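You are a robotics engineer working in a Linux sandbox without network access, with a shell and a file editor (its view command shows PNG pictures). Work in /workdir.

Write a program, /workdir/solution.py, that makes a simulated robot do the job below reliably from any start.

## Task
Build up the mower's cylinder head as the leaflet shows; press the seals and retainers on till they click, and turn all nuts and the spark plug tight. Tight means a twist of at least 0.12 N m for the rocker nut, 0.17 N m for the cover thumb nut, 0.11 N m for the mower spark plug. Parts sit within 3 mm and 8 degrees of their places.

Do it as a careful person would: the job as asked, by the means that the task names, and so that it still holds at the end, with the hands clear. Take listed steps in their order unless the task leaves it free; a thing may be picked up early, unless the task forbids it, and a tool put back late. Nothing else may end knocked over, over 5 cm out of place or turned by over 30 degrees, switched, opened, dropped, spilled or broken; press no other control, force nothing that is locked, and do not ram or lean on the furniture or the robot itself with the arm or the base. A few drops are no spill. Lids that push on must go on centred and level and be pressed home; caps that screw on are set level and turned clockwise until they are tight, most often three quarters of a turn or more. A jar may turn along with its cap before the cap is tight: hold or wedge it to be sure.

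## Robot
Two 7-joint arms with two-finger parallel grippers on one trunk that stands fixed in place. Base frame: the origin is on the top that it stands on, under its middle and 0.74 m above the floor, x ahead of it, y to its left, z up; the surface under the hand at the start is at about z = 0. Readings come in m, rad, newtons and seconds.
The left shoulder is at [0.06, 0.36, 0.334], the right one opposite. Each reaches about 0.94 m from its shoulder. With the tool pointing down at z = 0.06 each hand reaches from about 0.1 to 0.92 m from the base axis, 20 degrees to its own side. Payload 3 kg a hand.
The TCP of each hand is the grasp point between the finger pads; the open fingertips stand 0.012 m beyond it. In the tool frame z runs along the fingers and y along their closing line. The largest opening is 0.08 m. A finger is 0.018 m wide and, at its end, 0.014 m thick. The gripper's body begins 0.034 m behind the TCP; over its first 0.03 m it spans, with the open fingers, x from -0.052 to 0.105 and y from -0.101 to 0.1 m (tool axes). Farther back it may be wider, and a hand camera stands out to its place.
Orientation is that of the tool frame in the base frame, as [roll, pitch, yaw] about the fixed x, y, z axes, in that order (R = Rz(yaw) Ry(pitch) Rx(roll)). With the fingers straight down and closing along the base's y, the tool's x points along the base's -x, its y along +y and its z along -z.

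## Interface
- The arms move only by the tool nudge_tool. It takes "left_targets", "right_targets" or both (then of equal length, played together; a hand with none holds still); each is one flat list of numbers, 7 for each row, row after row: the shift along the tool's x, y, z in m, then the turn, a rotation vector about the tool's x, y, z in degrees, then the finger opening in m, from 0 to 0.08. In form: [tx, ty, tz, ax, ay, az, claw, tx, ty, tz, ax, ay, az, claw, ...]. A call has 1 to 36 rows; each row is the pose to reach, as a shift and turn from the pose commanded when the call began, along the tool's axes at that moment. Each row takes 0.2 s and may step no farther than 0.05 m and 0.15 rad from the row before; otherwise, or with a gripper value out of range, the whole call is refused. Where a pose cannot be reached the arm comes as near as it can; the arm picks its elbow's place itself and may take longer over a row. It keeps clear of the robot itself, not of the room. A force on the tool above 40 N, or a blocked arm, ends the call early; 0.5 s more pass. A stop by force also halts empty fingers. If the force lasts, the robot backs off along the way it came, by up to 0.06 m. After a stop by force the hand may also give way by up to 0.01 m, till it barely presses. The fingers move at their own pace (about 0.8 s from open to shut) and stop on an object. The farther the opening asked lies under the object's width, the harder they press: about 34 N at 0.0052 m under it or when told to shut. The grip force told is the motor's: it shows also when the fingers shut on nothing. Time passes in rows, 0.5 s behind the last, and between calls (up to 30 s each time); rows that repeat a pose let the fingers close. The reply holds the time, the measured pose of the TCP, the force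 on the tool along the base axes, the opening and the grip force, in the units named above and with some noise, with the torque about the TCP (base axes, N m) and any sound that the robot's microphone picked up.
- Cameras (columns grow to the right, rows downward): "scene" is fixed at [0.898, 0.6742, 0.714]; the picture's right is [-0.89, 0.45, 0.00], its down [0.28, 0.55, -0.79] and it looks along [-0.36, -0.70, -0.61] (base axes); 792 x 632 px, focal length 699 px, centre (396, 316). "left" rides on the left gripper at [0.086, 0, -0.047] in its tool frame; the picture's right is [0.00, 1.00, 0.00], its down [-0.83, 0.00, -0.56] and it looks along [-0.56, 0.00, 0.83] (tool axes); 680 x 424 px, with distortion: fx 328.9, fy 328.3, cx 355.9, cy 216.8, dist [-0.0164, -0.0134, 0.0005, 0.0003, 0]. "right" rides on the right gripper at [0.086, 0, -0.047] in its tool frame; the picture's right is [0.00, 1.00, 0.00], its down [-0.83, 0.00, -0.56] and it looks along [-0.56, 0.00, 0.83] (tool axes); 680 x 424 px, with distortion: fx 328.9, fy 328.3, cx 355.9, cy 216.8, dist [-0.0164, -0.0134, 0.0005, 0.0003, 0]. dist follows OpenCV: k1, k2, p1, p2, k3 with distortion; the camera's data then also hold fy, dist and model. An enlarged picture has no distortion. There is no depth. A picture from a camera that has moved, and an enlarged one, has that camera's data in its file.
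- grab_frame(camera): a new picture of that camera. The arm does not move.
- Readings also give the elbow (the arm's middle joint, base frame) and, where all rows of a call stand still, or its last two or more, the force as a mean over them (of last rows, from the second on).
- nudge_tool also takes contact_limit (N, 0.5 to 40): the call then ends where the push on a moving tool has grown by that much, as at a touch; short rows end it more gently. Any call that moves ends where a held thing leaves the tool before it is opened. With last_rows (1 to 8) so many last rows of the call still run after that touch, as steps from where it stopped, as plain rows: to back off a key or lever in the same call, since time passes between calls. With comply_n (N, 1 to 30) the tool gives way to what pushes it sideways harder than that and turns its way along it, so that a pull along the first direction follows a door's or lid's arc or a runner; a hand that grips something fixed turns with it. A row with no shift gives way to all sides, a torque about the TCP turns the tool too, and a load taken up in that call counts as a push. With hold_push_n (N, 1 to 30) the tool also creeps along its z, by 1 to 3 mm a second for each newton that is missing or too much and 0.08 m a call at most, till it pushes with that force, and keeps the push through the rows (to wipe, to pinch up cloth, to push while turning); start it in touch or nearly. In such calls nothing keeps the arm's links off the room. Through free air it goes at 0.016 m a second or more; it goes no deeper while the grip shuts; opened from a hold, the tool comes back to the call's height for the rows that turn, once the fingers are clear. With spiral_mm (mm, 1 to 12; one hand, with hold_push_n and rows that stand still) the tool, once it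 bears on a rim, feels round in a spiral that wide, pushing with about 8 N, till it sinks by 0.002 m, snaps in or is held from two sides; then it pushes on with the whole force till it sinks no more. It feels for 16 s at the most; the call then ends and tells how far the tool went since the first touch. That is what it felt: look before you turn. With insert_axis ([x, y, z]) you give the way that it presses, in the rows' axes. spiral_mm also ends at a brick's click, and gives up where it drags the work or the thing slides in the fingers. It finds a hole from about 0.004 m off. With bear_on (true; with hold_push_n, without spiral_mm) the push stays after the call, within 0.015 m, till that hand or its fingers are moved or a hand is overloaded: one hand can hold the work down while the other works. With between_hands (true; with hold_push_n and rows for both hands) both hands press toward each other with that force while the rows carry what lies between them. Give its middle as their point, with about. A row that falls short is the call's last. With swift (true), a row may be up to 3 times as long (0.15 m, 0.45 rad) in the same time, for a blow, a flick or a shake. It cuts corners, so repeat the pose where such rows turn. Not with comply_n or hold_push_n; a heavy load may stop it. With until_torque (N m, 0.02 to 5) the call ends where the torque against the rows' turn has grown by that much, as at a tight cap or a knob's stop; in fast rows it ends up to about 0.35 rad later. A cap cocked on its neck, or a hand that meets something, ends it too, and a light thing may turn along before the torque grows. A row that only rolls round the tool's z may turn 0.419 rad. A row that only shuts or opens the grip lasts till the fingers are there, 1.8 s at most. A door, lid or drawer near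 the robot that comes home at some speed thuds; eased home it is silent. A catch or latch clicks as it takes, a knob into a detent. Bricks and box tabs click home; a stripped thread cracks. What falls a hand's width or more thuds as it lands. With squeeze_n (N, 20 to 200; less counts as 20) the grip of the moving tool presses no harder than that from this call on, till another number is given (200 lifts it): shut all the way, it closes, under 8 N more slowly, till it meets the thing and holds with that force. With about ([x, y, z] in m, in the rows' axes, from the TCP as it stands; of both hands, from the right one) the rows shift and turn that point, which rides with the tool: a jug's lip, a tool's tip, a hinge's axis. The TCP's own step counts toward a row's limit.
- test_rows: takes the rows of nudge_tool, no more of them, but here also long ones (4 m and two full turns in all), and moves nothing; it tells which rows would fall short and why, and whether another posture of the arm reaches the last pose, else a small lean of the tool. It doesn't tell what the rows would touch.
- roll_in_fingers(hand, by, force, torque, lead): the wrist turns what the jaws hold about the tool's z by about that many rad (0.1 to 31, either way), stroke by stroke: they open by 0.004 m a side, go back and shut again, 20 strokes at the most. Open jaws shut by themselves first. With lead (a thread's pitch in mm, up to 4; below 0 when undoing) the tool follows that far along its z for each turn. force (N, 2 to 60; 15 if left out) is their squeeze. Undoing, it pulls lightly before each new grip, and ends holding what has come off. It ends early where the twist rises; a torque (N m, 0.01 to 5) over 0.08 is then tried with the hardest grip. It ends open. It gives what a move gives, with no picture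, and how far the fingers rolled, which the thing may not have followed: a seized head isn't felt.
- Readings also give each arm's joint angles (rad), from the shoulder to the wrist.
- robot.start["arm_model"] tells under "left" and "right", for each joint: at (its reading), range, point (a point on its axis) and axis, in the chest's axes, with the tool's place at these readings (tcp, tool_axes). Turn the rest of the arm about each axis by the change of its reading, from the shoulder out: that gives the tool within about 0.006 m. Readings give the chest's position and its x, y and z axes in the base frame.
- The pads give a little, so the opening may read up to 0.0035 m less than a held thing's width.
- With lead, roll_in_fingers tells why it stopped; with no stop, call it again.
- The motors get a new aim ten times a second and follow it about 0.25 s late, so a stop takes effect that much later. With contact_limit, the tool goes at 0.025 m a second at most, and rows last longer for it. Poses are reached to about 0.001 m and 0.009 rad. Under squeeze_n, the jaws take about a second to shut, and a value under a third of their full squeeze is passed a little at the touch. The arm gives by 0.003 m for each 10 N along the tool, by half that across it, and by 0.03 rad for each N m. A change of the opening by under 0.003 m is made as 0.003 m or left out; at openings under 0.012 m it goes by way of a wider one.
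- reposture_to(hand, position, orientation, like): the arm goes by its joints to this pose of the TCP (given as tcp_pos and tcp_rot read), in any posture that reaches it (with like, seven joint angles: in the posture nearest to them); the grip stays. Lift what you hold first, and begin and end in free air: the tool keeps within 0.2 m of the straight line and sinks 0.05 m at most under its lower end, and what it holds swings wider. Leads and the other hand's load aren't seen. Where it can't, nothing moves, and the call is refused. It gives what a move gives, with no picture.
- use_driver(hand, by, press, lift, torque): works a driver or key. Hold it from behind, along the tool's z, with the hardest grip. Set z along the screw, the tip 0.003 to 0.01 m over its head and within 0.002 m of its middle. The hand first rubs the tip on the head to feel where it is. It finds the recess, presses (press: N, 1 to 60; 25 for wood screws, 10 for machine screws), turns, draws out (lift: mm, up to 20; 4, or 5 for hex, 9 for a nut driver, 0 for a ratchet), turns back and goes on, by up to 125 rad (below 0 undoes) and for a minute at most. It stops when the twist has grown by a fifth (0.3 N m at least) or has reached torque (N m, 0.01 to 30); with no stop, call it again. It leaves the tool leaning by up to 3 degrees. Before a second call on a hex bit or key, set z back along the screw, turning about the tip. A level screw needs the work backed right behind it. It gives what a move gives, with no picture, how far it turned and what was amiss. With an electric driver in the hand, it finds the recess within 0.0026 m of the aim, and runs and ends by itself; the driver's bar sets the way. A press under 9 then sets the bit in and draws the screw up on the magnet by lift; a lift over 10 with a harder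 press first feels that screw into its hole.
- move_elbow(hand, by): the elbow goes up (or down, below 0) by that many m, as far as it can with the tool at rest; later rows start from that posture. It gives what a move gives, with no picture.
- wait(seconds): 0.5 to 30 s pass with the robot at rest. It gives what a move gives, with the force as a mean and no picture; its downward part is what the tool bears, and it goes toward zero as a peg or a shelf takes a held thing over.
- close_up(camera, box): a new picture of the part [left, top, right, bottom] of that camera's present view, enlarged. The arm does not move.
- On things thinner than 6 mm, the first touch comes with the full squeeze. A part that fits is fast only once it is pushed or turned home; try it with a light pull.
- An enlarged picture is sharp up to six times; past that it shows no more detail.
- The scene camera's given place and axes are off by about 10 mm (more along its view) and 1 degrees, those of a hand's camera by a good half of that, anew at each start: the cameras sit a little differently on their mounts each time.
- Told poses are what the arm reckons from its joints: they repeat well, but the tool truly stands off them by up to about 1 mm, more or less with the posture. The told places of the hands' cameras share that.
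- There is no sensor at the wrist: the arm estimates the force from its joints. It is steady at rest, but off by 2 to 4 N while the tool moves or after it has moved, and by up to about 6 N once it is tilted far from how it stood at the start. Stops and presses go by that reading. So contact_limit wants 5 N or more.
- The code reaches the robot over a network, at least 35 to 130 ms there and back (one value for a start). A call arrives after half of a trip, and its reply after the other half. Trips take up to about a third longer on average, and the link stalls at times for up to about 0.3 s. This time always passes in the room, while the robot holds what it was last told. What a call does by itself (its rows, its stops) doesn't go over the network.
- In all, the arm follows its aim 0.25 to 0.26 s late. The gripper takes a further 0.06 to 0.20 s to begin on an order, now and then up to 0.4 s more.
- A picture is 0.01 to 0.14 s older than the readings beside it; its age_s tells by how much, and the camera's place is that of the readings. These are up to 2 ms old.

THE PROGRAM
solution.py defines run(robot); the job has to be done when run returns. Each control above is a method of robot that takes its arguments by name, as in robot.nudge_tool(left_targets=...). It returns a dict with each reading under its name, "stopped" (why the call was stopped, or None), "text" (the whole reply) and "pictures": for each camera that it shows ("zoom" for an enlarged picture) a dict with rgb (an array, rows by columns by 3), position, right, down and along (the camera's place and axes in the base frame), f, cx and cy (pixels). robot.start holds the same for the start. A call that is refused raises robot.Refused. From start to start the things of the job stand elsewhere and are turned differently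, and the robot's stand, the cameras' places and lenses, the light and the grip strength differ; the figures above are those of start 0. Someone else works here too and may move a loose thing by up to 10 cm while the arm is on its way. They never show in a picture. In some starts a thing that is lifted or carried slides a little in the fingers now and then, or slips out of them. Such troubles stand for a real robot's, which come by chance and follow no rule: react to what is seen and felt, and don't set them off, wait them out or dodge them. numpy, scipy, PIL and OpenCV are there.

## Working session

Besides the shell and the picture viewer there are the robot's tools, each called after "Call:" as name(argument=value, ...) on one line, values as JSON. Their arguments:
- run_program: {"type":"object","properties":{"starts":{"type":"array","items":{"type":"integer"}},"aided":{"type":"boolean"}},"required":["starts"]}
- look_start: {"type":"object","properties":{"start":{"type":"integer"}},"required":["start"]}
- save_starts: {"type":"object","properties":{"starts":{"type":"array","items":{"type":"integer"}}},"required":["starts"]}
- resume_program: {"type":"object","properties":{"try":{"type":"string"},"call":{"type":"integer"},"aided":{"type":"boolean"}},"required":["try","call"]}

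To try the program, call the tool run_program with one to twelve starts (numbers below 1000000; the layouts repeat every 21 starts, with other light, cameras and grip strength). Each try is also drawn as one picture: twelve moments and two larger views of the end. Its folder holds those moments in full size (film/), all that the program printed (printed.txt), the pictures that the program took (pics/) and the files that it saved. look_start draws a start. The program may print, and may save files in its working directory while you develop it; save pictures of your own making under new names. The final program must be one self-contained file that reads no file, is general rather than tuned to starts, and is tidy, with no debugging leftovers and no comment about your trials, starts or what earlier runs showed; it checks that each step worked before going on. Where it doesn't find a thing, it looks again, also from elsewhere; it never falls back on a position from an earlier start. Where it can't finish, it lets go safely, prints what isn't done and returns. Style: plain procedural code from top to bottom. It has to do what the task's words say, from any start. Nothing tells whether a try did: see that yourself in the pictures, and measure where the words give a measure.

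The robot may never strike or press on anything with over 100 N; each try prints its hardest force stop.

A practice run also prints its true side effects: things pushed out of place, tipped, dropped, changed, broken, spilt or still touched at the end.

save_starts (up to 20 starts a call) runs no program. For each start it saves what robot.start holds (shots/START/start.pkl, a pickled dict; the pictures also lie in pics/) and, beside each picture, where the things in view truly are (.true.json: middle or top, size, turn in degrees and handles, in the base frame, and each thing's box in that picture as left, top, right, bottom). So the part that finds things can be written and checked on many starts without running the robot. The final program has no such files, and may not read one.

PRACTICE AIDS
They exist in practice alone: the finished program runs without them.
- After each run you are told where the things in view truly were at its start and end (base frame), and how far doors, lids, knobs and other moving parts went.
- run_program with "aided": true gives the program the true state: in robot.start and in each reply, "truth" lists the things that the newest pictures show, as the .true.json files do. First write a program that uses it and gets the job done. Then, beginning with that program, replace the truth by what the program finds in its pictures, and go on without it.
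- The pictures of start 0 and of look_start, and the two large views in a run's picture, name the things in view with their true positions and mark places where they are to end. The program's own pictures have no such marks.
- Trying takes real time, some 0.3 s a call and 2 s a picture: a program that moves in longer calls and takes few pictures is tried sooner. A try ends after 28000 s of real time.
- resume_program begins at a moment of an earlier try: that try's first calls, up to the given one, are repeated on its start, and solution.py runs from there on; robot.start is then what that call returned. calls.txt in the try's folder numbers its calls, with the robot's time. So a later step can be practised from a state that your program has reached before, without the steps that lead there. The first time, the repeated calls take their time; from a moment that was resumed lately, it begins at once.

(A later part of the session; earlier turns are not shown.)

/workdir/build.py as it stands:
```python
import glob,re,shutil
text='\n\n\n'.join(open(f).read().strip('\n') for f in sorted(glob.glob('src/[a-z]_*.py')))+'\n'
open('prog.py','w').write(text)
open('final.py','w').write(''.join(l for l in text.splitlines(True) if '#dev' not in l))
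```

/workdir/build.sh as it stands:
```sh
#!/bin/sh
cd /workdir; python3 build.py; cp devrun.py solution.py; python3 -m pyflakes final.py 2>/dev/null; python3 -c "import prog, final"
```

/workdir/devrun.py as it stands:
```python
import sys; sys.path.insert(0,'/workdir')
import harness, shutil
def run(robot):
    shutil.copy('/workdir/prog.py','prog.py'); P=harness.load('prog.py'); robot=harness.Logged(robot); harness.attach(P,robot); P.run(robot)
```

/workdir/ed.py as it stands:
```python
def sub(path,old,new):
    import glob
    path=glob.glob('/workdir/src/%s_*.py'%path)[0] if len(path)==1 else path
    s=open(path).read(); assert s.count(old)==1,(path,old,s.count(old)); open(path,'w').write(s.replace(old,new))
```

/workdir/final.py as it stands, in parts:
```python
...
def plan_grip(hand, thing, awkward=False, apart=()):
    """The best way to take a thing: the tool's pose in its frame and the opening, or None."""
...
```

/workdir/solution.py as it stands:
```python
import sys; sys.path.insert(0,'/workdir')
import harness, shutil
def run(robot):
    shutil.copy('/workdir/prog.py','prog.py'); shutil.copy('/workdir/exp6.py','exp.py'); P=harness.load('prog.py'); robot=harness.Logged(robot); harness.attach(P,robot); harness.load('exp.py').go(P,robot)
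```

Call:
run_program(starts=[231,232,233,234,235,236,237,238,239,240,241,246], aided=true)

```text
start 231: the program ran to its end; ended at 174 s after 98 calls; force stops 0; side effects: none; picture: runs/034_start231/film.png
truly, at the start (base frame, m): valve spring middle [0.571, 0.022, 0.015], turned 83.0 degrees; pushrod middle [0.403, 0.285, 0.055], turned 108.0 degrees; rocker arm middle [0.619, 0.23, 0.01], turned 62.0 degrees; valve spring middle [0.453, 0.072, 0.015], turned 70.0 degrees; pushrod middle [0.39, 0.324, 0.055], turned 108.0 degrees; rocker arm middle [0.621, 0.295, 0.01], turned 77.0 degrees; guide plate middle [0.642, -0.02, 0.01], turned 99.0 degrees; cork gasket middle [0.311, -0.337, 0.018], turned 101.0 degrees; rocker cover middle [0.598, -0.407, 0.049], turned 104.0 degrees; stem seal middle [0.66, 0.133, 0.006], turned 95.0 degrees; spring retainer middle [0.377, 0.154, 0.005], turned 66.0 degrees; rocker nut middle [0.365, 0.206, 0.008], turned 77.0 degrees; cover thumb nut middle [0.66, -0.236, 0.016], turned 109.0 degrees; stem seal middle [0.671, 0.066, 0.006], turned 78.0 degrees; spring retainer middle [0.515, 0.083, 0.005], turned 119.0 degrees; rocker nut middle [0.482, 0.183, 0.008], turned 67.0 degrees
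truly, at the end (base frame, m): valve spring middle [0.571, 0.022, 0.015], turned 83.0 degrees; pushrod middle [0.403, 0.285, 0.055], turned 108.0 degrees; rocker arm middle [0.619, 0.23, 0.01], turned 62.0 degrees; valve spring middle [0.453, 0.072, 0.015], turned 70.0 degrees; pushrod middle [0.39, 0.324, 0.055], turned 108.0 degrees; rocker arm middle [0.621, 0.295, 0.01], turned 77.0 degrees; guide plate middle [0.642, -0.02, 0.01], turned 99.0 degrees; cork gasket middle [0.415, -0.06, 0.087], turned 90.0 degrees; rocker cover middle [0.598, -0.407, 0.049], turned 104.0 degrees; stem seal middle [0.66, 0.133, 0.006], turned 95.0 degrees; spring retainer middle [0.377, 0.154, 0.005], turned 66.0 degrees; rocker nut middle [0.365, 0.206, 0.008], turned 77.0 degrees; cover thumb nut middle [0.66, -0.236, 0.016], turned 109.0 degrees; stem seal middle [0.671, 0.066, 0.006], turned 78.0 degrees; spring retainer middle [0.515, 0.083, 0.005], turned 119.0 degrees; rocker nut middle [0.482, 0.183, 0.008], turned 67.0 degrees
Setback in fitting the gasket: let go.

start 232: the program ran to its end; ended at 194 s after 111 calls; force stops 0; side effects: none; picture: runs/034_start232/film.png
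truly, at the start (base frame, m): valve spring middle [0.592, 0.129, 0.015], turned 84.0 degrees; pushrod middle [0.393, 0.287, 0.055], turned 100.0 degrees; rocker arm middle [0.628, 0.331, 0.01], turned 61.0 degrees; valve spring middle [0.549, 0.298, 0.015], turned 97.0 degrees; pushrod middle [0.385, 0.329, 0.055], turned 100.0 degrees; rocker arm middle [0.519, 0.447, 0.01], turned 104.0 degrees; guide plate middle [0.628, 0.051, 0.01], turned 56.0 degrees; cork gasket middle [0.408, -0.306, 0.018], turned 96.0 degrees; rocker cover middle [0.567, -0.257, 0.049], turned 89.0 degrees; stem seal middle [0.649, 0.149, 0.006], turned 62.0 degrees; spring retainer middle [0.528, 0.183, 0.005], turned 114.0 degrees; rocker nut middle [0.408, 0.226, 0.008], turned 74.0 degrees; cover thumb nut middle [0.62, -0.108, 0.016], turned 93.0 degrees; stem seal middle [0.661, 0.223, 0.006], turned 124.0 degrees; spring retainer middle [0.494, 0.245, 0.005], turned 56.0 degrees; rocker nut middle [0.468, 0.292, 0.008], turned 117.0 degrees
truly, at the end (base frame, m): valve spring middle [0.592, 0.129, 0.015], turned 84.0 degrees; pushrod middle [0.393, 0.287, 0.055], turned 100.0 degrees; rocker arm middle [0.628, 0.331, 0.01], turned 61.0 degrees; valve spring middle [0.549, 0.298, 0.015], turned 97.0 degrees; pushrod middle [0.385, 0.329, 0.055], turned 100.0 degrees; rocker arm middle [0.519, 0.447, 0.01], turned 104.0 degrees; guide plate middle [0.628, 0.051, 0.01], turned 56.0 degrees; cork gasket middle [0.415, 0.041, 0.087], turned 90.0 degrees; rocker cover middle [0.606, -0.21, 0.049], turned 179.0 degrees; stem seal middle [0.649, 0.149, 0.006], turned 62.0 degrees; spring retainer middle [0.528, 0.183, 0.005], turned 114.0 degrees; rocker nut middle [0.408, 0.226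, 0.008], turned 74.0 degrees; cover thumb nut middle [0.62, -0.108, 0.016], turned 93.0 degrees; stem seal middle [0.661, 0.223, 0.006], turned 124.0 degrees; spring retainer middle [0.494, 0.245, 0.005], turned 56.0 degrees; rocker nut middle [0.468, 0.292, 0.008], turned 117.0 degrees
Setback in fitting the gasket: let go.

start 233: the program ran to its end; ended at 172 s after 98 calls; force stops 0; side effects: none; picture: runs/034_start233/film.png
truly, at the start (base frame, m): valve spring middle [0.556, 0.104, 0.015], turned 85.0 degrees; pushrod middle [0.232, 0.251, 0.055], turned 65.0 degrees; rocker arm middle [0.642, 0.314, 0.01], turned 90.0 degrees; valve spring middle [0.45, 0.162, 0.015], turned 82.0 degrees; pushrod middle [0.25, 0.289, 0.055], turned 65.0 degrees; rocker arm middle [0.548, 0.332, 0.01], turned 80.0 degrees; guide plate middle [0.639, 0.049, 0.01], turned 111.0 degrees; cork gasket middle [0.422, -0.308, 0.018], turned 100.0 degrees; rocker cover middle [0.597, -0.269, 0.049], turned 104.0 degrees; stem seal middle [0.64, 0.181, 0.006], turned 99.0 degrees; spring retainer middle [0.496, 0.154, 0.005], turned 126.0 degrees; rocker nut middle [0.342, 0.274, 0.008], turned 108.0 degrees; cover thumb nut middle [0.618, -0.03, 0.016], turned 109.0 degrees; stem seal middle [0.546, 0.182, 0.006], turned 92.0 degrees; spring retainer middle [0.535, 0.275, 0.005], turned 67.0 degrees; rocker nut middle [0.514, 0.378, 0.008], turned 51.0 degrees
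truly, at the end (base frame, m): valve spring middle [0.556, 0.104, 0.015], turned 85.0 degrees; pushrod middle [0.232, 0.251, 0.055], turned 65.0 degrees; rocker arm middle [0.642, 0.314, 0.01], turned 90.0 degrees; valve spring middle [0.45, 0.162, 0.015], turned 82.0 degrees; pushrod middle [0.25, 0.289, 0.055], turned 65.0 degrees; rocker arm middle [0.548, 0.332, 0.01], turned 80.0 degrees; guide plate middle [0.639, 0.049, 0.01], turned 111.0 degrees; cork gasket middle [0.415, 0.04, 0.087], turned -90.0 degrees; rocker cover middle [0.597, -0.269, 0.049], turned 104.0 degrees; stem seal middle [0.64, 0.181, 0.006], turned 99.0 degrees; spring retainer middle [0.496, 0.154, 0.005], turned 126.0 degrees; rocker nut middle [0.342, 0.274, 0.008], turned 108.0 degrees; cover thumb nut middle [0.618, -0.03, 0.016], turned 109.0 degrees; stem seal middle [0.546, 0.182, 0.006], turned 92.0 degrees; spring retainer middle [0.535, 0.275, 0.005], turned 67.0 degrees; rocker nut middle [0.514, 0.378, 0.008], turned 51.0 degrees
Setback in fitting the gasket: let go.

start 234: the program ran to its end; ended at 268 s after 150 calls; force stops 0; side effects: none; picture: runs/034_start234/film.png
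truly, at the start (base frame, m): valve spring middle [0.454, 0.292, 0.015], turned 81.0 degrees; pushrod middle [0.364, 0.28, 0.055], turned 81.0 degrees; rocker arm middle [0.566, 0.309, 0.01], turned 105.0 degrees; valve spring middle [0.582, 0.257, 0.015], turned 104.0 degrees; pushrod middle [0.371, 0.321, 0.055], turned 81.0 degrees; rocker arm middle [0.457, 0.456, 0.01], turned 115.0 degrees; guide plate middle [0.575, 0.051, 0.01], turned 114.0 degrees; cork gasket middle [0.41, -0.27, 0.018], turned 90.0 degrees; rocker cover middle [0.585, -0.26, 0.049], turned 115.0 degrees; stem seal middle [0.563, 0.123, 0.006], turned 118.0 degrees; spring retainer middle [0.638, 0.146, 0.005], turned 72.0 degrees; rocker nut middle [0.449, 0.234, 0.008], turned 91.0 degrees; cover thumb nut middle [0.548, -0.067, 0.016], turned 62.0 degrees; stem seal middle [0.496, 0.156, 0.006], turned 57.0 degrees; spring retainer middle [0.519, 0.213, 0.005], turned 61.0 degrees; rocker nut middle [0.516, 0.378, 0.008], turned 87.0 degrees
truly, at the end (base frame, m): valve spring middle [0.454, 0.292, 0.015], turned 81.0 degrees; pushrod middle [0.364, 0.28, 0.055], turned 81.0 degrees; rocker arm middle [0.566, 0.309, 0.01], turned 105.0 degrees; valve spring middle [0.582, 0.257, 0.015], turned 104.0 degrees; pushrod middle [0.371, 0.321, 0.055], turned 81.0 degrees; rocker arm middle [0.457, 0.456, 0.01], turned 115.0 degrees; guide plate middle [0.575, 0.051, 0.01], turned 114.0 degrees; cork gasket middle [0.415, 0.04, 0.087], turned 90.0 degrees; rocker cover middle [0.605, -0.385, 0.049], turned 115.0 degrees; stem seal middle [0.563, 0.123, 0.006], turned 118.0 degrees; spring retainer middle [0.638, 0.146, 0.005], turned 72.0 degrees; rocker nut middle [0.449, 0.234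, 0.008], turned 91.0 degrees; cover thumb nut middle [0.548, -0.067, 0.016], turned 62.0 degrees; stem seal middle [0.496, 0.156, 0.006], turned 57.0 degrees; spring retainer middle [0.519, 0.213, 0.005], turned 61.0 degrees; rocker nut middle [0.516, 0.378, 0.008], turned 87.0 degrees
Setback in fitting the gasket: let go.
Setback in fitting the gasket: stopped in row 8 (right hand): the held thing left the tool.

start 235: the program ran to its end; ended at 265 s after 135 calls; force stops 0; side effects: none; picture: runs/034_start235/film.png
truly, at the start (base frame, m): valve spring middle [0.463, 0.083, 0.015], turned 90.0 degrees; pushrod middle [0.354, 0.126, 0.055], turned 71.0 degrees; rocker arm middle [0.592, 0.222, 0.01], turned 57.0 degrees; valve spring middle [0.572, 0.064, 0.015], turned 102.0 degrees; pushrod middle [0.368, 0.166, 0.055], turned 71.0 degrees; rocker arm middle [0.54, 0.289, 0.01], turned 112.0 degrees; guide plate middle [0.64, 0.022, 0.01], turned 105.0 degrees; cork gasket middle [0.405, -0.333, 0.018], turned 57.0 degrees; rocker cover middle [0.623, -0.34, 0.049], turned 89.0 degrees; stem seal middle [0.639, 0.102, 0.006], turned 97.0 degrees; spring retainer middle [0.527, 0.094, 0.005], turned 79.0 degrees; rocker nut middle [0.489, 0.2, 0.008], turned 127.0 degrees; cover thumb nut middle [0.576, -0.161, 0.016], turned 111.0 degrees; stem seal middle [0.529, 0.198, 0.006], turned 96.0 degrees; spring retainer middle [0.461, 0.155, 0.005], turned 63.0 degrees; rocker nut middle [0.445, 0.266, 0.008], turned 61.0 degrees
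truly, at the end (base frame, m): valve spring middle [0.463, 0.083, 0.015], turned 90.0 degrees; pushrod middle [0.354, 0.126, 0.055], turned 71.0 degrees; rocker arm middle [0.592, 0.222, 0.01], turned 57.0 degrees; valve spring middle [0.572, 0.064, 0.015], turned 102.0 degrees; pushrod middle [0.368, 0.166, 0.055], turned 71.0 degrees; rocker arm middle [0.54, 0.289, 0.01], turned 112.0 degrees; guide plate middle [0.64, 0.022, 0.01], turned 105.0 degrees; cork gasket middle [0.415, -0.06, 0.087], turned 89.0 degrees; rocker cover middle [0.623, -0.34, 0.049], turned 89.0 degrees; stem seal middle [0.639, 0.102, 0.006], turned 97.0 degrees; spring retainer middle [0.527, 0.094, 0.005], turned 79.0 degrees; rocker nut middle [0.489, 0.2, 0.008], turned 127.0 degrees; cover thumb nut middle [0.576, -0.161, 0.016], turned 111.0 degrees; stem seal middle [0.529, 0.198, 0.006], turned 96.0 degrees; spring retainer middle [0.461, 0.155, 0.005], turned 63.0 degrees; rocker nut middle [0.445, 0.266, 0.008], turned 61.0 degrees
Setback in fitting the gasket: let go.

start 236: the program ran to its end; ended at 244 s after 135 calls; force stops 0; side effects: none; picture: runs/034_start236/film.png
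truly, at the start (base frame, m): valve spring middle [0.623, 0.067, 0.015], turned 84.0 degrees; pushrod middle [0.308, 0.287, 0.055], turned 111.0 degrees; rocker arm middle [0.537, 0.326, 0.01], turned 83.0 degrees; valve spring middle [0.557, 0.249, 0.015], turned 98.0 degrees; pushrod middle [0.293, 0.326, 0.055], turned 111.0 degrees; rocker arm middle [0.602, 0.37, 0.01], turned 94.0 degrees; guide plate middle [0.597, -0.024, 0.01], turned 78.0 degrees; cork gasket middle [0.407, -0.235, 0.018], turned 77.0 degrees; rocker cover middle [0.584, -0.302, 0.049], turned 78.0 degrees; stem seal middle [0.489, 0.148, 0.006], turned 61.0 degrees; spring retainer middle [0.601, 0.119, 0.005], turned 122.0 degrees; rocker nut middle [0.498, 0.246, 0.008], turned 69.0 degrees; cover thumb nut middle [0.62, -0.136, 0.016], turned 105.0 degrees; stem seal middle [0.618, 0.224, 0.006], turned 80.0 degrees; spring retainer middle [0.563, 0.192, 0.005], turned 97.0 degrees; rocker nut middle [0.479, 0.428, 0.008], turned 105.0 degrees
truly, at the end (base frame, m): valve spring middle [0.623, 0.067, 0.015], turned 84.0 degrees; pushrod middle [0.308, 0.287, 0.055], turned 111.0 degrees; rocker arm middle [0.537, 0.326, 0.01], turned 83.0 degrees; valve spring middle [0.557, 0.249, 0.015], turned 98.0 degrees; pushrod middle [0.293, 0.326, 0.055], turned 111.0 degrees; rocker arm middle [0.602, 0.37, 0.01], turned 94.0 degrees; guide plate middle [0.597, -0.024, 0.01], turned 78.0 degrees; cork gasket middle [0.415, 0.041, 0.087], turned 91.0 degrees; rocker cover middle [0.606, -0.36, 0.049], turned 79.0 degrees; stem seal middle [0.489, 0.148, 0.006], turned 61.0 degrees; spring retainer middle [0.601, 0.119, 0.005], turned 122.0 degrees; rocker nut middle [0.498, 0.246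, 0.008], turned 69.0 degrees; cover thumb nut middle [0.62, -0.136, 0.016], turned 105.0 degrees; stem seal middle [0.618, 0.224, 0.006], turned 80.0 degrees; spring retainer middle [0.563, 0.192, 0.005], turned 97.0 degrees; rocker nut middle [0.479, 0.428, 0.008], turned 105.0 degrees
Setback in fitting the gasket: let go.

start 237: the program ran to its end; ended at 653 s after 265 calls; force stops 0; side effects: none; picture: runs/034_start237/film.png
truly, at the start (base frame, m): valve spring middle [0.641, 0.022, 0.015], turned 75.0 degrees; pushrod middle [0.336, 0.286, 0.055], turned 62.0 degrees; rocker arm middle [0.588, 0.244, 0.01], turned 86.0 degrees; valve spring middle [0.556, 0.039, 0.015], turned 101.0 degrees; pushrod middle [0.356, 0.323, 0.055], turned 62.0 degrees; rocker arm middle [0.568, 0.334, 0.01], turned 86.0 degrees; guide plate middle [0.594, -0.117, 0.01], turned 123.0 degrees; cork gasket middle [0.369, -0.382, 0.018], turned 58.0 degrees; rocker cover middle [0.595, -0.373, 0.049], turned 79.0 degrees; stem seal middle [0.665, 0.127, 0.006], turned 102.0 degrees; spring retainer middle [0.418, 0.125, 0.005], turned 73.0 degrees; rocker nut middle [0.545, 0.146, 0.008], turned 128.0 degrees; cover thumb nut middle [0.521, -0.216, 0.016], turned 116.0 degrees; stem seal middle [0.614, 0.115, 0.006], turned 67.0 degrees; spring retainer middle [0.436, 0.182, 0.005], turned 117.0 degrees; rocker nut middle [0.592, 0.172, 0.008], turned 80.0 degrees
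truly, at the end (base frame, m): valve spring middle [0.641, 0.022, 0.015], turned 75.0 degrees; pushrod middle [0.336, 0.286, 0.055], turned 62.0 degrees; rocker arm middle [0.588, 0.244, 0.01], turned 86.0 degrees; valve spring middle [0.556, 0.039, 0.015], turned 101.0 degrees; pushrod middle [0.356, 0.323, 0.055], turned 62.0 degrees; rocker arm middle [0.568, 0.334, 0.01], turned 86.0 degrees; guide plate middle [0.594, -0.117, 0.01], turned 123.0 degrees; cork gasket middle [0.357, -0.082, 0.065], turned 102.0 degrees; rocker cover middle [0.595, -0.373, 0.049], turned 79.0 degrees; stem seal middle [0.665, 0.127, 0.006], turned 102.0 degrees; spring retainer middle [0.418, 0.125, 0.005], turned 73.0 degrees; rocker nut middle [0.545, 0.146, 0.008], turned 128.0 degrees; cover thumb nut middle [0.521, -0.216, 0.016], turned 116.0 degrees; stem seal middle [0.614, 0.115, 0.006], turned 67.0 degrees; spring retainer middle [0.436, 0.182, 0.005], turned 117.0 degrees; rocker nut middle [0.592, 0.172, 0.008], turned 80.0 degrees
Setback in fitting the gasket: let go.
Setback in fitting the gasket: stopped in row 15 (right hand): the held thing left the tool.
Setback in fitting the gasket: there is no free place for the gasket.
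Setback in fitting the gasket: stopped in row 3 (right hand): the held thing left the tool.
Setback in fitting the gasket: there is no free place for the gasket.

start 238: the program ran to its end; ended at 344 s after 187 calls; force stops 0; side effects: none; picture: runs/034_start238/film.png
truly, at the start (base frame, m): valve spring middle [0.449, 0.288, 0.015], turned 118.0 degrees; pushrod middle [0.321, 0.36, 0.055], turned 58.0 degrees; rocker arm middle [0.543, 0.344, 0.01], turned 88.0 degrees; valve spring middle [0.633, 0.149, 0.015], turned 75.0 degrees; pushrod middle [0.343, 0.396, 0.055], turned 58.0 degrees; rocker arm middle [0.549, 0.418, 0.01], turned 94.0 degrees; guide plate middle [0.597, 0.075, 0.01], turned 124.0 degrees; cork gasket middle [0.419, -0.314, 0.018], turned 95.0 degrees; rocker cover middle [0.577, -0.292, 0.049], turned 89.0 degrees; stem seal middle [0.51, 0.218, 0.006], turned 108.0 degrees; spring retainer middle [0.434, 0.219, 0.005], turned 60.0 degrees; rocker nut middle [0.387, 0.221, 0.008], turned 89.0 degrees; cover thumb nut middle [0.648, -0.041, 0.016], turned 94.0 degrees; stem seal middle [0.514, 0.176, 0.006], turned 127.0 degrees; spring retainer middle [0.558, 0.263, 0.005], turned 64.0 degrees; rocker nut middle [0.481, 0.38, 0.008], turned 82.0 degrees
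truly, at the end (base frame, m): valve spring middle [0.449, 0.288, 0.015], turned 118.0 degrees; pushrod middle [0.321, 0.36, 0.055], turned 58.0 degrees; rocker arm middle [0.543, 0.344, 0.01], turned 88.0 degrees; valve spring middle [0.633, 0.149, 0.015], turned 75.0 degrees; pushrod middle [0.343, 0.396, 0.055], turned 58.0 degrees; rocker arm middle [0.549, 0.418, 0.01], turned 94.0 degrees; guide plate middle [0.597, 0.075, 0.01], turned 124.0 degrees; cork gasket middle [0.415, 0.04, 0.087], turned 90.0 degrees; rocker cover middle [0.605, -0.21, 0.049], turned 88.0 degrees; stem seal middle [0.51, 0.218, 0.006], turned 108.0 degrees; spring retainer middle [0.434, 0.219, 0.005], turned 60.0 degrees; rocker nut middle [0.387, 0.221, 0.008], turned 89.0 degrees; cover thumb nut middle [0.648, -0.041, 0.016], turned 94.0 degrees; stem seal middle [0.514, 0.176, 0.006], turned 127.0 degrees; spring retainer middle [0.558, 0.263, 0.005], turned 64.0 degrees; rocker nut middle [0.481, 0.38, 0.008], turned 82.0 degrees
Setback in fitting the gasket: the cover is no longer where it was.
Setback in fitting the gasket: let go.

start 239: the program ran to its end; ended at 342 s after 170 calls; force stops 0; side effects: none; picture: runs/034_start239/film.png
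truly, at the start (base frame, m): valve spring middle [0.666, 0.015, 0.015], turned 103.0 degrees; pushrod middle [0.42, 0.153, 0.055], turned 88.0 degrees; rocker arm middle [0.599, 0.21, 0.01], turned 79.0 degrees; valve spring middle [0.584, 0.116, 0.015], turned 110.0 degrees; pushrod middle [0.422, 0.195, 0.055], turned 88.0 degrees; rocker arm middle [0.535, 0.328, 0.01], turned 82.0 degrees; guide plate middle [0.592, 0.025, 0.01], turned 64.0 degrees; cork gasket middle [0.34, -0.324, 0.018], turned 111.0 degrees; rocker cover middle [0.583, -0.407, 0.049], turned 85.0 degrees; stem seal middle [0.658, 0.114, 0.006], turned 68.0 degrees; spring retainer middle [0.503, 0.116, 0.005], turned 73.0 degrees; rocker nut middle [0.538, 0.255, 0.008], turned 57.0 degrees; cover thumb nut middle [0.622, -0.263, 0.016], turned 84.0 degrees; stem seal middle [0.654, 0.065, 0.006], turned 63.0 degrees; spring retainer middle [0.498, 0.184, 0.005], turned 95.0 degrees; rocker nut middle [0.481, 0.25, 0.008], turned 56.0 degrees
truly, at the end (base frame, m): valve spring middle [0.666, 0.015, 0.015], turned 103.0 degrees; pushrod middle [0.42, 0.153, 0.055], turned 88.0 degrees; rocker arm middle [0.599, 0.21, 0.01], turned 79.0 degrees; valve spring middle [0.584, 0.116, 0.015], turned 110.0 degrees; pushrod middle [0.422, 0.195, 0.055], turned 88.0 degrees; rocker arm middle [0.535, 0.328, 0.01], turned 82.0 degrees; guide plate middle [0.592, 0.025, 0.01], turned 64.0 degrees; cork gasket middle [0.415, -0.06, 0.087], turned 90.0 degrees; rocker cover middle [0.583, -0.407, 0.049], turned 85.0 degrees; stem seal middle [0.658, 0.114, 0.006], turned 68.0 degrees; spring retainer middle [0.503, 0.116, 0.005], turned 73.0 degrees; rocker nut middle [0.538, 0.255, 0.008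], turned 57.0 degrees; cover thumb nut middle [0.622, -0.263, 0.016], turned 84.0 degrees; stem seal middle [0.654, 0.065, 0.006], turned 63.0 degrees; spring retainer middle [0.498, 0.184, 0.005], turned 95.0 degrees; rocker nut middle [0.481, 0.25, 0.008], turned 56.0 degrees
Setback in fitting the gasket: let go.

start 240: the program ran to its end; ended at 260 s after 133 calls; force stops 0; side effects: none; picture: runs/034_start240/film.png
truly, at the start (base frame, m): valve spring middle [0.569, 0.092, 0.015], turned 90.0 degrees; pushrod middle [0.416, 0.173, 0.055], turned 118.0 degrees; rocker arm middle [0.545, 0.233, 0.01], turned 72.0 degrees; valve spring middle [0.655, 0.052, 0.015], turned 67.0 degrees; pushrod middle [0.396, 0.21, 0.055], turned 118.0 degrees; rocker arm middle [0.638, 0.248, 0.01], turned 75.0 degrees; guide plate middle [0.567, -0.003, 0.01], turned 108.0 degrees; rocker cover middle [0.581, -0.405, 0.049], turned 92.0 degrees; stem seal middle [0.528, 0.166, 0.006], turned 102.0 degrees; spring retainer middle [0.477, 0.063, 0.005], turned 96.0 degrees; rocker nut middle [0.565, 0.131, 0.008], turned 71.0 degrees; cover thumb nut middle [0.56, -0.142, 0.016], turned 50.0 degrees; stem seal middle [0.635, 0.115, 0.006], turned 77.0 degrees; spring retainer middle [0.376, 0.08, 0.005], turned 51.0 degrees; rocker nut middle [0.459, 0.325, 0.008], turned 71.0 degrees; cover thumb nut middle [0.542, -0.253, 0.016], turned 83.0 degrees
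truly, at the end (base frame, m): valve spring middle [0.569, 0.092, 0.015], turned 90.0 degrees; pushrod middle [0.416, 0.173, 0.055], turned 118.0 degrees; rocker arm middle [0.545, 0.233, 0.01], turned 72.0 degrees; valve spring middle [0.655, 0.052, 0.015], turned 67.0 degrees; pushrod middle [0.396, 0.21, 0.055], turned 118.0 degrees; rocker arm middle [0.638, 0.248, 0.01], turned 75.0 degrees; guide plate middle [0.567, -0.003, 0.01], turned 108.0 degrees; cork gasket middle [0.415, -0.06, 0.087], turned 90.0 degrees; rocker cover middle [0.581, -0.405, 0.049], turned 92.0 degrees; stem seal middle [0.528, 0.166, 0.006], turned 102.0 degrees; spring retainer middle [0.477, 0.063, 0.005], turned 96.0 degrees; rocker nut middle [0.565, 0.131, 0.008], turned 71.0 degrees; cover thumb nut middle [0.56, -0.142, 0.016], turned 50.0 degrees; stem seal middle [0.635, 0.115, 0.006], turned 77.0 degrees; spring retainer middle [0.376, 0.08, 0.005], turned 51.0 degrees; rocker nut middle [0.459, 0.325, 0.008], turned 71.0 degrees
Setback in fitting the gasket: let go.
Setback in fitting the gasket: the gasket is not in the hand.

start 241: the program ran to its end; ended at 187 s after 110 calls; force stops 0; side effects: none; picture: runs/034_start241/film.png
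truly, at the start (base frame, m): valve spring middle [0.583, 0.216, 0.015], turned 97.0 degrees; pushrod middle [0.277, 0.328, 0.055], turned 86.0 degrees; rocker arm middle [0.632, 0.337, 0.01], turned 76.0 degrees; valve spring middle [0.6, 0.165, 0.015], turned 124.0 degrees; pushrod middle [0.28, 0.37, 0.055], turned 86.0 degrees; rocker arm middle [0.569, 0.424, 0.01], turned 117.0 degrees; guide plate middle [0.612, 0.02, 0.01], turned 59.0 degrees; cork gasket middle [0.411, -0.295, 0.018], turned 83.0 degrees; rocker cover middle [0.574, -0.328, 0.049], turned 80.0 degrees; stem seal middle [0.643, 0.139, 0.006], turned 93.0 degrees; spring retainer middle [0.424, 0.26, 0.005], turned 116.0 degrees; rocker nut middle [0.504, 0.348, 0.008], turned 94.0 degrees; cover thumb nut middle [0.656, -0.082, 0.016], turned 115.0 degrees; stem seal middle [0.648, 0.293, 0.006], turned 88.0 degrees; spring retainer middle [0.418, 0.176, 0.005], turned 67.0 degrees; rocker nut middle [0.486, 0.414, 0.008], turned 72.0 degrees
truly, at the end (base frame, m): valve spring middle [0.583, 0.216, 0.015], turned 97.0 degrees; pushrod middle [0.277, 0.328, 0.055], turned 86.0 degrees; rocker arm middle [0.632, 0.337, 0.01], turned 76.0 degrees; valve spring middle [0.6, 0.165, 0.015], turned 124.0 degrees; pushrod middle [0.28, 0.37, 0.055], turned 86.0 degrees; rocker arm middle [0.569, 0.424, 0.01], turned 117.0 degrees; guide plate middle [0.612, 0.02, 0.01], turned 59.0 degrees; cork gasket middle [0.415, 0.04, 0.087], turned 90.0 degrees; rocker cover middle [0.606, -0.385, 0.049], turned 80.0 degrees; stem seal middle [0.643, 0.139, 0.006], turned 93.0 degrees; spring retainer middle [0.424, 0.26, 0.005], turned 116.0 degrees; rocker nut middle [0.504, 0.348, 0.008], turned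 94.0 degrees; cover thumb nut middle [0.656, -0.082, 0.016], turned 115.0 degrees; stem seal middle [0.648, 0.293, 0.006], turned 88.0 degrees; spring retainer middle [0.418, 0.176, 0.005], turned 67.0 degrees; rocker nut middle [0.486, 0.414, 0.008], turned 72.0 degrees
Setback in fitting the gasket: let go.

start 246: the program ran to its end; ended at 263 s after 137 calls; force stops 0; side effects: none; picture: runs/034_start246/film.png
truly, at the start (base frame, m): valve spring middle [0.518, 0.257, 0.015], turned 110.0 degrees; pushrod middle [0.315, 0.389, 0.055], turned 117.0 degrees; rocker arm middle [0.601, 0.416, 0.01], turned 98.0 degrees; valve spring middle [0.548, 0.316, 0.015], turned 87.0 degrees; pushrod middle [0.296, 0.426, 0.055], turned 117.0 degrees; rocker arm middle [0.563, 0.542, 0.01], turned 115.0 degrees; guide plate middle [0.61, 0.228, 0.01], turned 105.0 degrees; cork gasket middle [0.41, -0.17, 0.018], turned 90.0 degrees; rocker cover middle [0.579, -0.212, 0.049], turned 72.0 degrees; stem seal middle [0.586, 0.32, 0.006], turned 99.0 degrees; spring retainer middle [0.414, 0.3, 0.005], turned 102.0 degrees; rocker nut middle [0.58, 0.362, 0.008], turned 115.0 degrees; cover thumb nut middle [0.596, 0.104, 0.016], turned 67.0 degrees; stem seal middle [0.534, 0.422, 0.006], turned 72.0 degrees; spring retainer middle [0.51, 0.372, 0.005], turned 62.0 degrees; rocker nut middle [0.437, 0.532, 0.008], turned 127.0 degrees
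truly, at the end (base frame, m): valve spring middle [0.518, 0.257, 0.015], turned 110.0 degrees; pushrod middle [0.315, 0.389, 0.055], turned 117.0 degrees; rocker arm middle [0.601, 0.416, 0.01], turned 98.0 degrees; valve spring middle [0.548, 0.316, 0.015], turned 87.0 degrees; pushrod middle [0.296, 0.426, 0.055], turned 117.0 degrees; rocker arm middle [0.563, 0.542, 0.01], turned 115.0 degrees; guide plate middle [0.61, 0.228, 0.01], turned 105.0 degrees; cork gasket middle [0.415, 0.141, 0.087], turned 90.0 degrees; rocker cover middle [0.606, -0.285, 0.049], turned 73.0 degrees; stem seal middle [0.586, 0.32, 0.006], turned 99.0 degrees; spring retainer middle [0.414, 0.3, 0.005], turned 102.0 degrees; rocker nut middle [0.58, 0.362, 0.008], turned 115.0 degrees; cover thumb nut middle [0.596, 0.104, 0.016], turned 67.0 degrees; stem seal middle [0.534, 0.422, 0.006], turned 72.0 degrees; spring retainer middle [0.51, 0.372, 0.005], turned 62.0 degrees; rocker nut middle [0.437, 0.532, 0.008], turned 127.0 degrees
Setback in fitting the gasket: let go.
```

```bash
cd /workdir; for r in runs/034_*; do echo == $r; awk '/STEP gasket/,0' $r/log.txt | grep -E "LETGO|TROUBLE|OFFSET|wiped|DOUBT|DONE|FAILED|put down gas|plan gas|make room|CRASH|  !" | grep -v "thud None" | cut -c1-5,19-165; done
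```

```text
== runs/034_start231
  53 plan gasket 101.19 11.00 23.90
  61 LETGO gasket 4 14 [427.0 -249.8 184.0]
  62 TROUBLE let go [([384, -311, 13], 102.0, 9, [-2, 29])]
  78 plan gasket 101.68 8.38 17.90
  91 OFFSET 1.58 -1.68 -0.37
  98 DONE gasket [([415, -60, 87], 90.0, 0, [85, 89])]
== runs/034_start232
  53 make room cover right
  70 plan gasket 96.38 11.00 23.90
  79 LETGO gasket 6 14 [468.4 -86.8 184.4]
  80 TROUBLE let go [([409, -138, 6], 98.0, 3, [0, 13])]
  95 plan gasket 97.69 2.84 23.90
 108 OFFSET -1.53 -2.70 -0.92
 111 DONE gasket [([415, 41, 87], 90.0, 0, [85, 89])]
== runs/034_start233
  53 plan gasket -80.31 0.00 23.90
  63 LETGO gasket 5 29 [418.1 -269.1 184.7]
  64 TROUBLE let go [([464, -266, 13], 116.0, 9, [-2, 28])]
  80 plan gasket -63.87 4.26 23.90
  95 OFFSET -1.96 -1.05 -0.24
  98 DONE gasket [([415, 40, 87], -90.0, 0, [85, 89])]
== runs/034_start234
  53 make room cover right
  71 plan gasket 90.17 11.00 23.90
  79 LETGO gasket 5 13 [468.0 -92.7 185.6]
  80 TROUBLE let go [([418, -133, 14], 89.0, 3, [8, 21])]
  95 plan gasket 88.84 2.92 23.90
 103   ! nudge_tool thud stopped in row 8 (right hand): the held thing left the tool; the commanded pose is now the measured one
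 103 TROUBLE stopped in row 8 (right hand): the held thing left the tool [([358, -147, 47], 135.0, 168, [25, 70])]
 118 DOUBT gasket False []
 133 plan gasket 135.65 6.64 23.90
 147 OFFSET -2.44 0.78 -0.81
 150 DONE gasket [([415, 40, 87], 90.0, 180, [85, 89])]
== runs/034_start235
  53 plan gasket 56.40 11.00 23.90
  62 LETGO gasket 6 13 [465.9 -148.2 184.8]
  63 TROUBLE let go [([354, -213, 14], 69.0, 9, [-4, 32])]
  78 plan gasket 69.16 6.12 23.90
  92 OFFSET 1.93 0.91 -1.60
 105 DOUBT gasket True [([418, -60, 96], 88.0, 6, [83, 110])]
 110 wiped [-6.0 0.5] [-3.7 -0.3 0.0] [([417, -61, 96], 88.0, 6, [85, 107])]
 111 wiped [-6.0 0.5] [-7.1 0.3 0.0] [([416, -61, 96], 89.0, 6, [85, 107])]
 112 wiped [-6.0 0.5] [-6.0 0.3 0.1] [([417, -61, 96], 88.0, 6, [85, 108])]
 113 wiped [-6.0 0.5] [-6.7 0.2 0.3] [([417, -61, 96], 88.0, 6, [84, 108])]
 127 DOUBT gasket True [([417, -61, 96], 89.0, 6, [83, 110])]
 131 wiped [-4.2 1.2] [-5.6 -2.2 -15.7] [([415, -60, 87], 89.0, 0, [85, 89])]
 135 DONE gasket [([415, -60, 87], 89.0, 0, [85, 89])]
== runs/034_start236
  53 make room cover right
  72 plan gasket 76.55 11.00 23.90
  80 LETGO gasket 5 13 [465.8 -84.0 185.3]
  81 TROUBLE let go [([398, -134, 15], 73.0, 3, [8, 23])]
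  96 plan gasket 72.30 12.02 23.90
 111 OFFSET -1.52 3.53 0.94
 124 DOUBT gasket True [([413, 40, 96], 91.0, 7, [82, 111])]
 129 wiped [3.7 0.2] [3.2 -0.1 0.0] [([413, 40, 96], 91.0, 6, [84, 108])]
 130 wiped [3.7 0.2] [4.5 -1.3 -1.2] [([415, 41, 87], 91.0, 0, [85, 89])]
 131 wiped [3.7 0.2] [2.5 1.3 -7.3] [([415, 41, 87], 91.0, 0, [85, 89])]
 135 DONE gasket [([415, 41, 87], 91.0, 0, [85, 89])]
== runs/034_start237
  53 plan gasket 57.90 11.00 23.90
  62 LETGO gasket 7 14 [458.2 -149.5 184.3]
  63 TROUBLE let go [([390, -197, 11], 149.0, 7, [-4, 26])]
  78 plan gasket 149.29 6.36 23.90
  86   ! nudge_tool None stopped in row 15 (right hand): the held thing left the tool; the commanded pose is now the measured one
  86 TROUBLE stopped in row 15 (right hand): the held thing left the tool [([354, -106, 57], 104.0, 110, [0, 114])]
 101 DOUBT gasket False []
 113 make room gasket left
 131 TROUBLE there is no free place for the gasket [([365, -103, 99], 104.0, 101, [37, 162])]
 150 make room gasket right
 165 put down gasket [369.3 -382.9 58.2] 0.00 -37.98 54.62
 166   ! nudge_tool None stopped in row 3 (right hand): the held thing left the tool; the commanded pose is now the measured one
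 166 TROUBLE stopped in row 3 (right hand): the held thing left the tool [([351, -97, 57], 100.0, 111, [0, 114])]
 183 make room gasket left
 198 TROUBLE there is no free place for the gasket [([361, -92, 102], 105.0, 100, [37, 166])]
 217 make room gasket left
 234 make room gasket left
 251 make room gasket left
 265 FAILED  [([357, -82, 65], 102.0, 103, [-6, 136])]
== runs/034_start238
  53 make room cover right
  58 TROUBLE the cover is no longer where it was [([419, -314, 18], 95.0, 0, [16, 20])]
  64 make room cover right
  83 plan gasket 95.23 11.00 23.90
  93 LETGO gasket 6 14 [471.9 -90.7 184.0]
  94 TROUBLE let go [([398, -62, 58], 137.0, 46, [-19, 135])]
 109 make room gasket right
 123 put down gasket [418.4 -314.0 27.8] 0.00 0.07 95.46
 133 plan gasket 95.35 11.00 23.90
 145 OFFSET 2.36 -3.11 0.37
 158 DOUBT gasket False [([419, 37, 103], 90.0, 16, [85, 122])]
 173 plan gasket 89.95 26.83 23.90
 187 DONE gasket [([415, 40, 87], 90.0, 0, [85, 89])]
== runs/034_start239
  53 plan gasket 110.75 11.00 23.90
  61 LETGO gasket 7 13 [462.6 -98.6 184.3]
  62 TROUBLE let go [([406, -171, 55], 149.0, 45, [-15, 126])]
  77 DOUBT gasket False []
  89 make room gasket right
 103 put down gasket [340.4 -323.3 29.4] 0.00 1.01 111.05
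 113 plan gasket 111.04 11.00 23.90
 130 OFFSET 0.15 3.42 -0.36
 143 DOUBT gasket False [([419, -57, 103], 90.0, 16, [85, 122])]
 155 plan gasket 89.92 26.59 23.90
 170 DONE gasket [([415, -60, 87], 90.0, 0, [85, 89])]
== runs/034_start240
  53 plan gasket 107.68 11.00 23.90
  62 LETGO gasket 7 13 [459.7 -101.2 183.3]
  63 TROUBLE let go [([349, -98, 66], 79.0, 49, [-15, 147])]
  78 DOUBT gasket False [([349, -98, 66], 79.0, 49, [-15, 147])]
  90 make room gasket right
 103 put down gasket [279.6 -284.1 59.3] 0.00 -0.21 107.12
 104 TROUBLE the gasket is not in the hand [([292, -284, 46], 110.0, 31, [9, 84])]
 105 put down gasket [279.6 -284.1 59.3] 0.00 -0.21 107.12
 116 plan gasket 112.25 11.00 23.90
 130 OFFSET 2.47 0.23 -0.33
 133 DONE gasket [([415, -60, 87], 90.0, 0, [85, 89])]
== runs/034_start241
  53 make room cover right
  70 plan gasket 82.87 0.00 23.90
  78 LETGO gasket 5 14 [466.2 -131.2 184.9]
  79 TROUBLE let go [([413, -183, 12], 86.0, 6, [0, 24])]
  94 plan gasket 85.71 6.45 23.90
 107 OFFSET -2.13 2.75 -0.30
 110 DONE gasket [([415, 40, 87], 90.0, 0, [85, 89])]
== runs/034_start246
  53 make room cover right
  70 plan gasket 90.27 11.00 23.90
  79 LETGO gasket 6 13 [469.9 50.4 185.7]
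  80 TROUBLE let go [([388, -19, 10], 126.0, 6, [-3, 24])]
  97 make room gasket right
 111 put down gasket [410.2 -170.1 23.3] 0.00 -0.02 90.50
 121 plan gasket 90.75 0.00 23.90
 134 OFFSET -1.49 3.24 0.88
 137 DONE gasket [([415, 141, 87], 90.0, 0, [85, 89])]
```

```bash
cd /workdir; cat > /tmp/e.py <<'EOF'
from ed import sub
sub('f',"def plan_grip(hand, thing, awkward=False, apart=()):","def plan_grip(hand, thing, awkward=False, apart=(), leeway=0):")
sub('f',"if gap > (1.5 if awkward else 2.5) and cost","if gap > (1.5 if awkward else 2.5) - leeway and cost")
sub('f',"plan = mover and plan_grip(hand, mover, True)","plan = mover and plan_grip(hand, mover, True, leeway=1.3)")
EOF
python3 /tmp/e.py; ./build.sh; awk 'length>120' final.py
```

```text
(no output)
```

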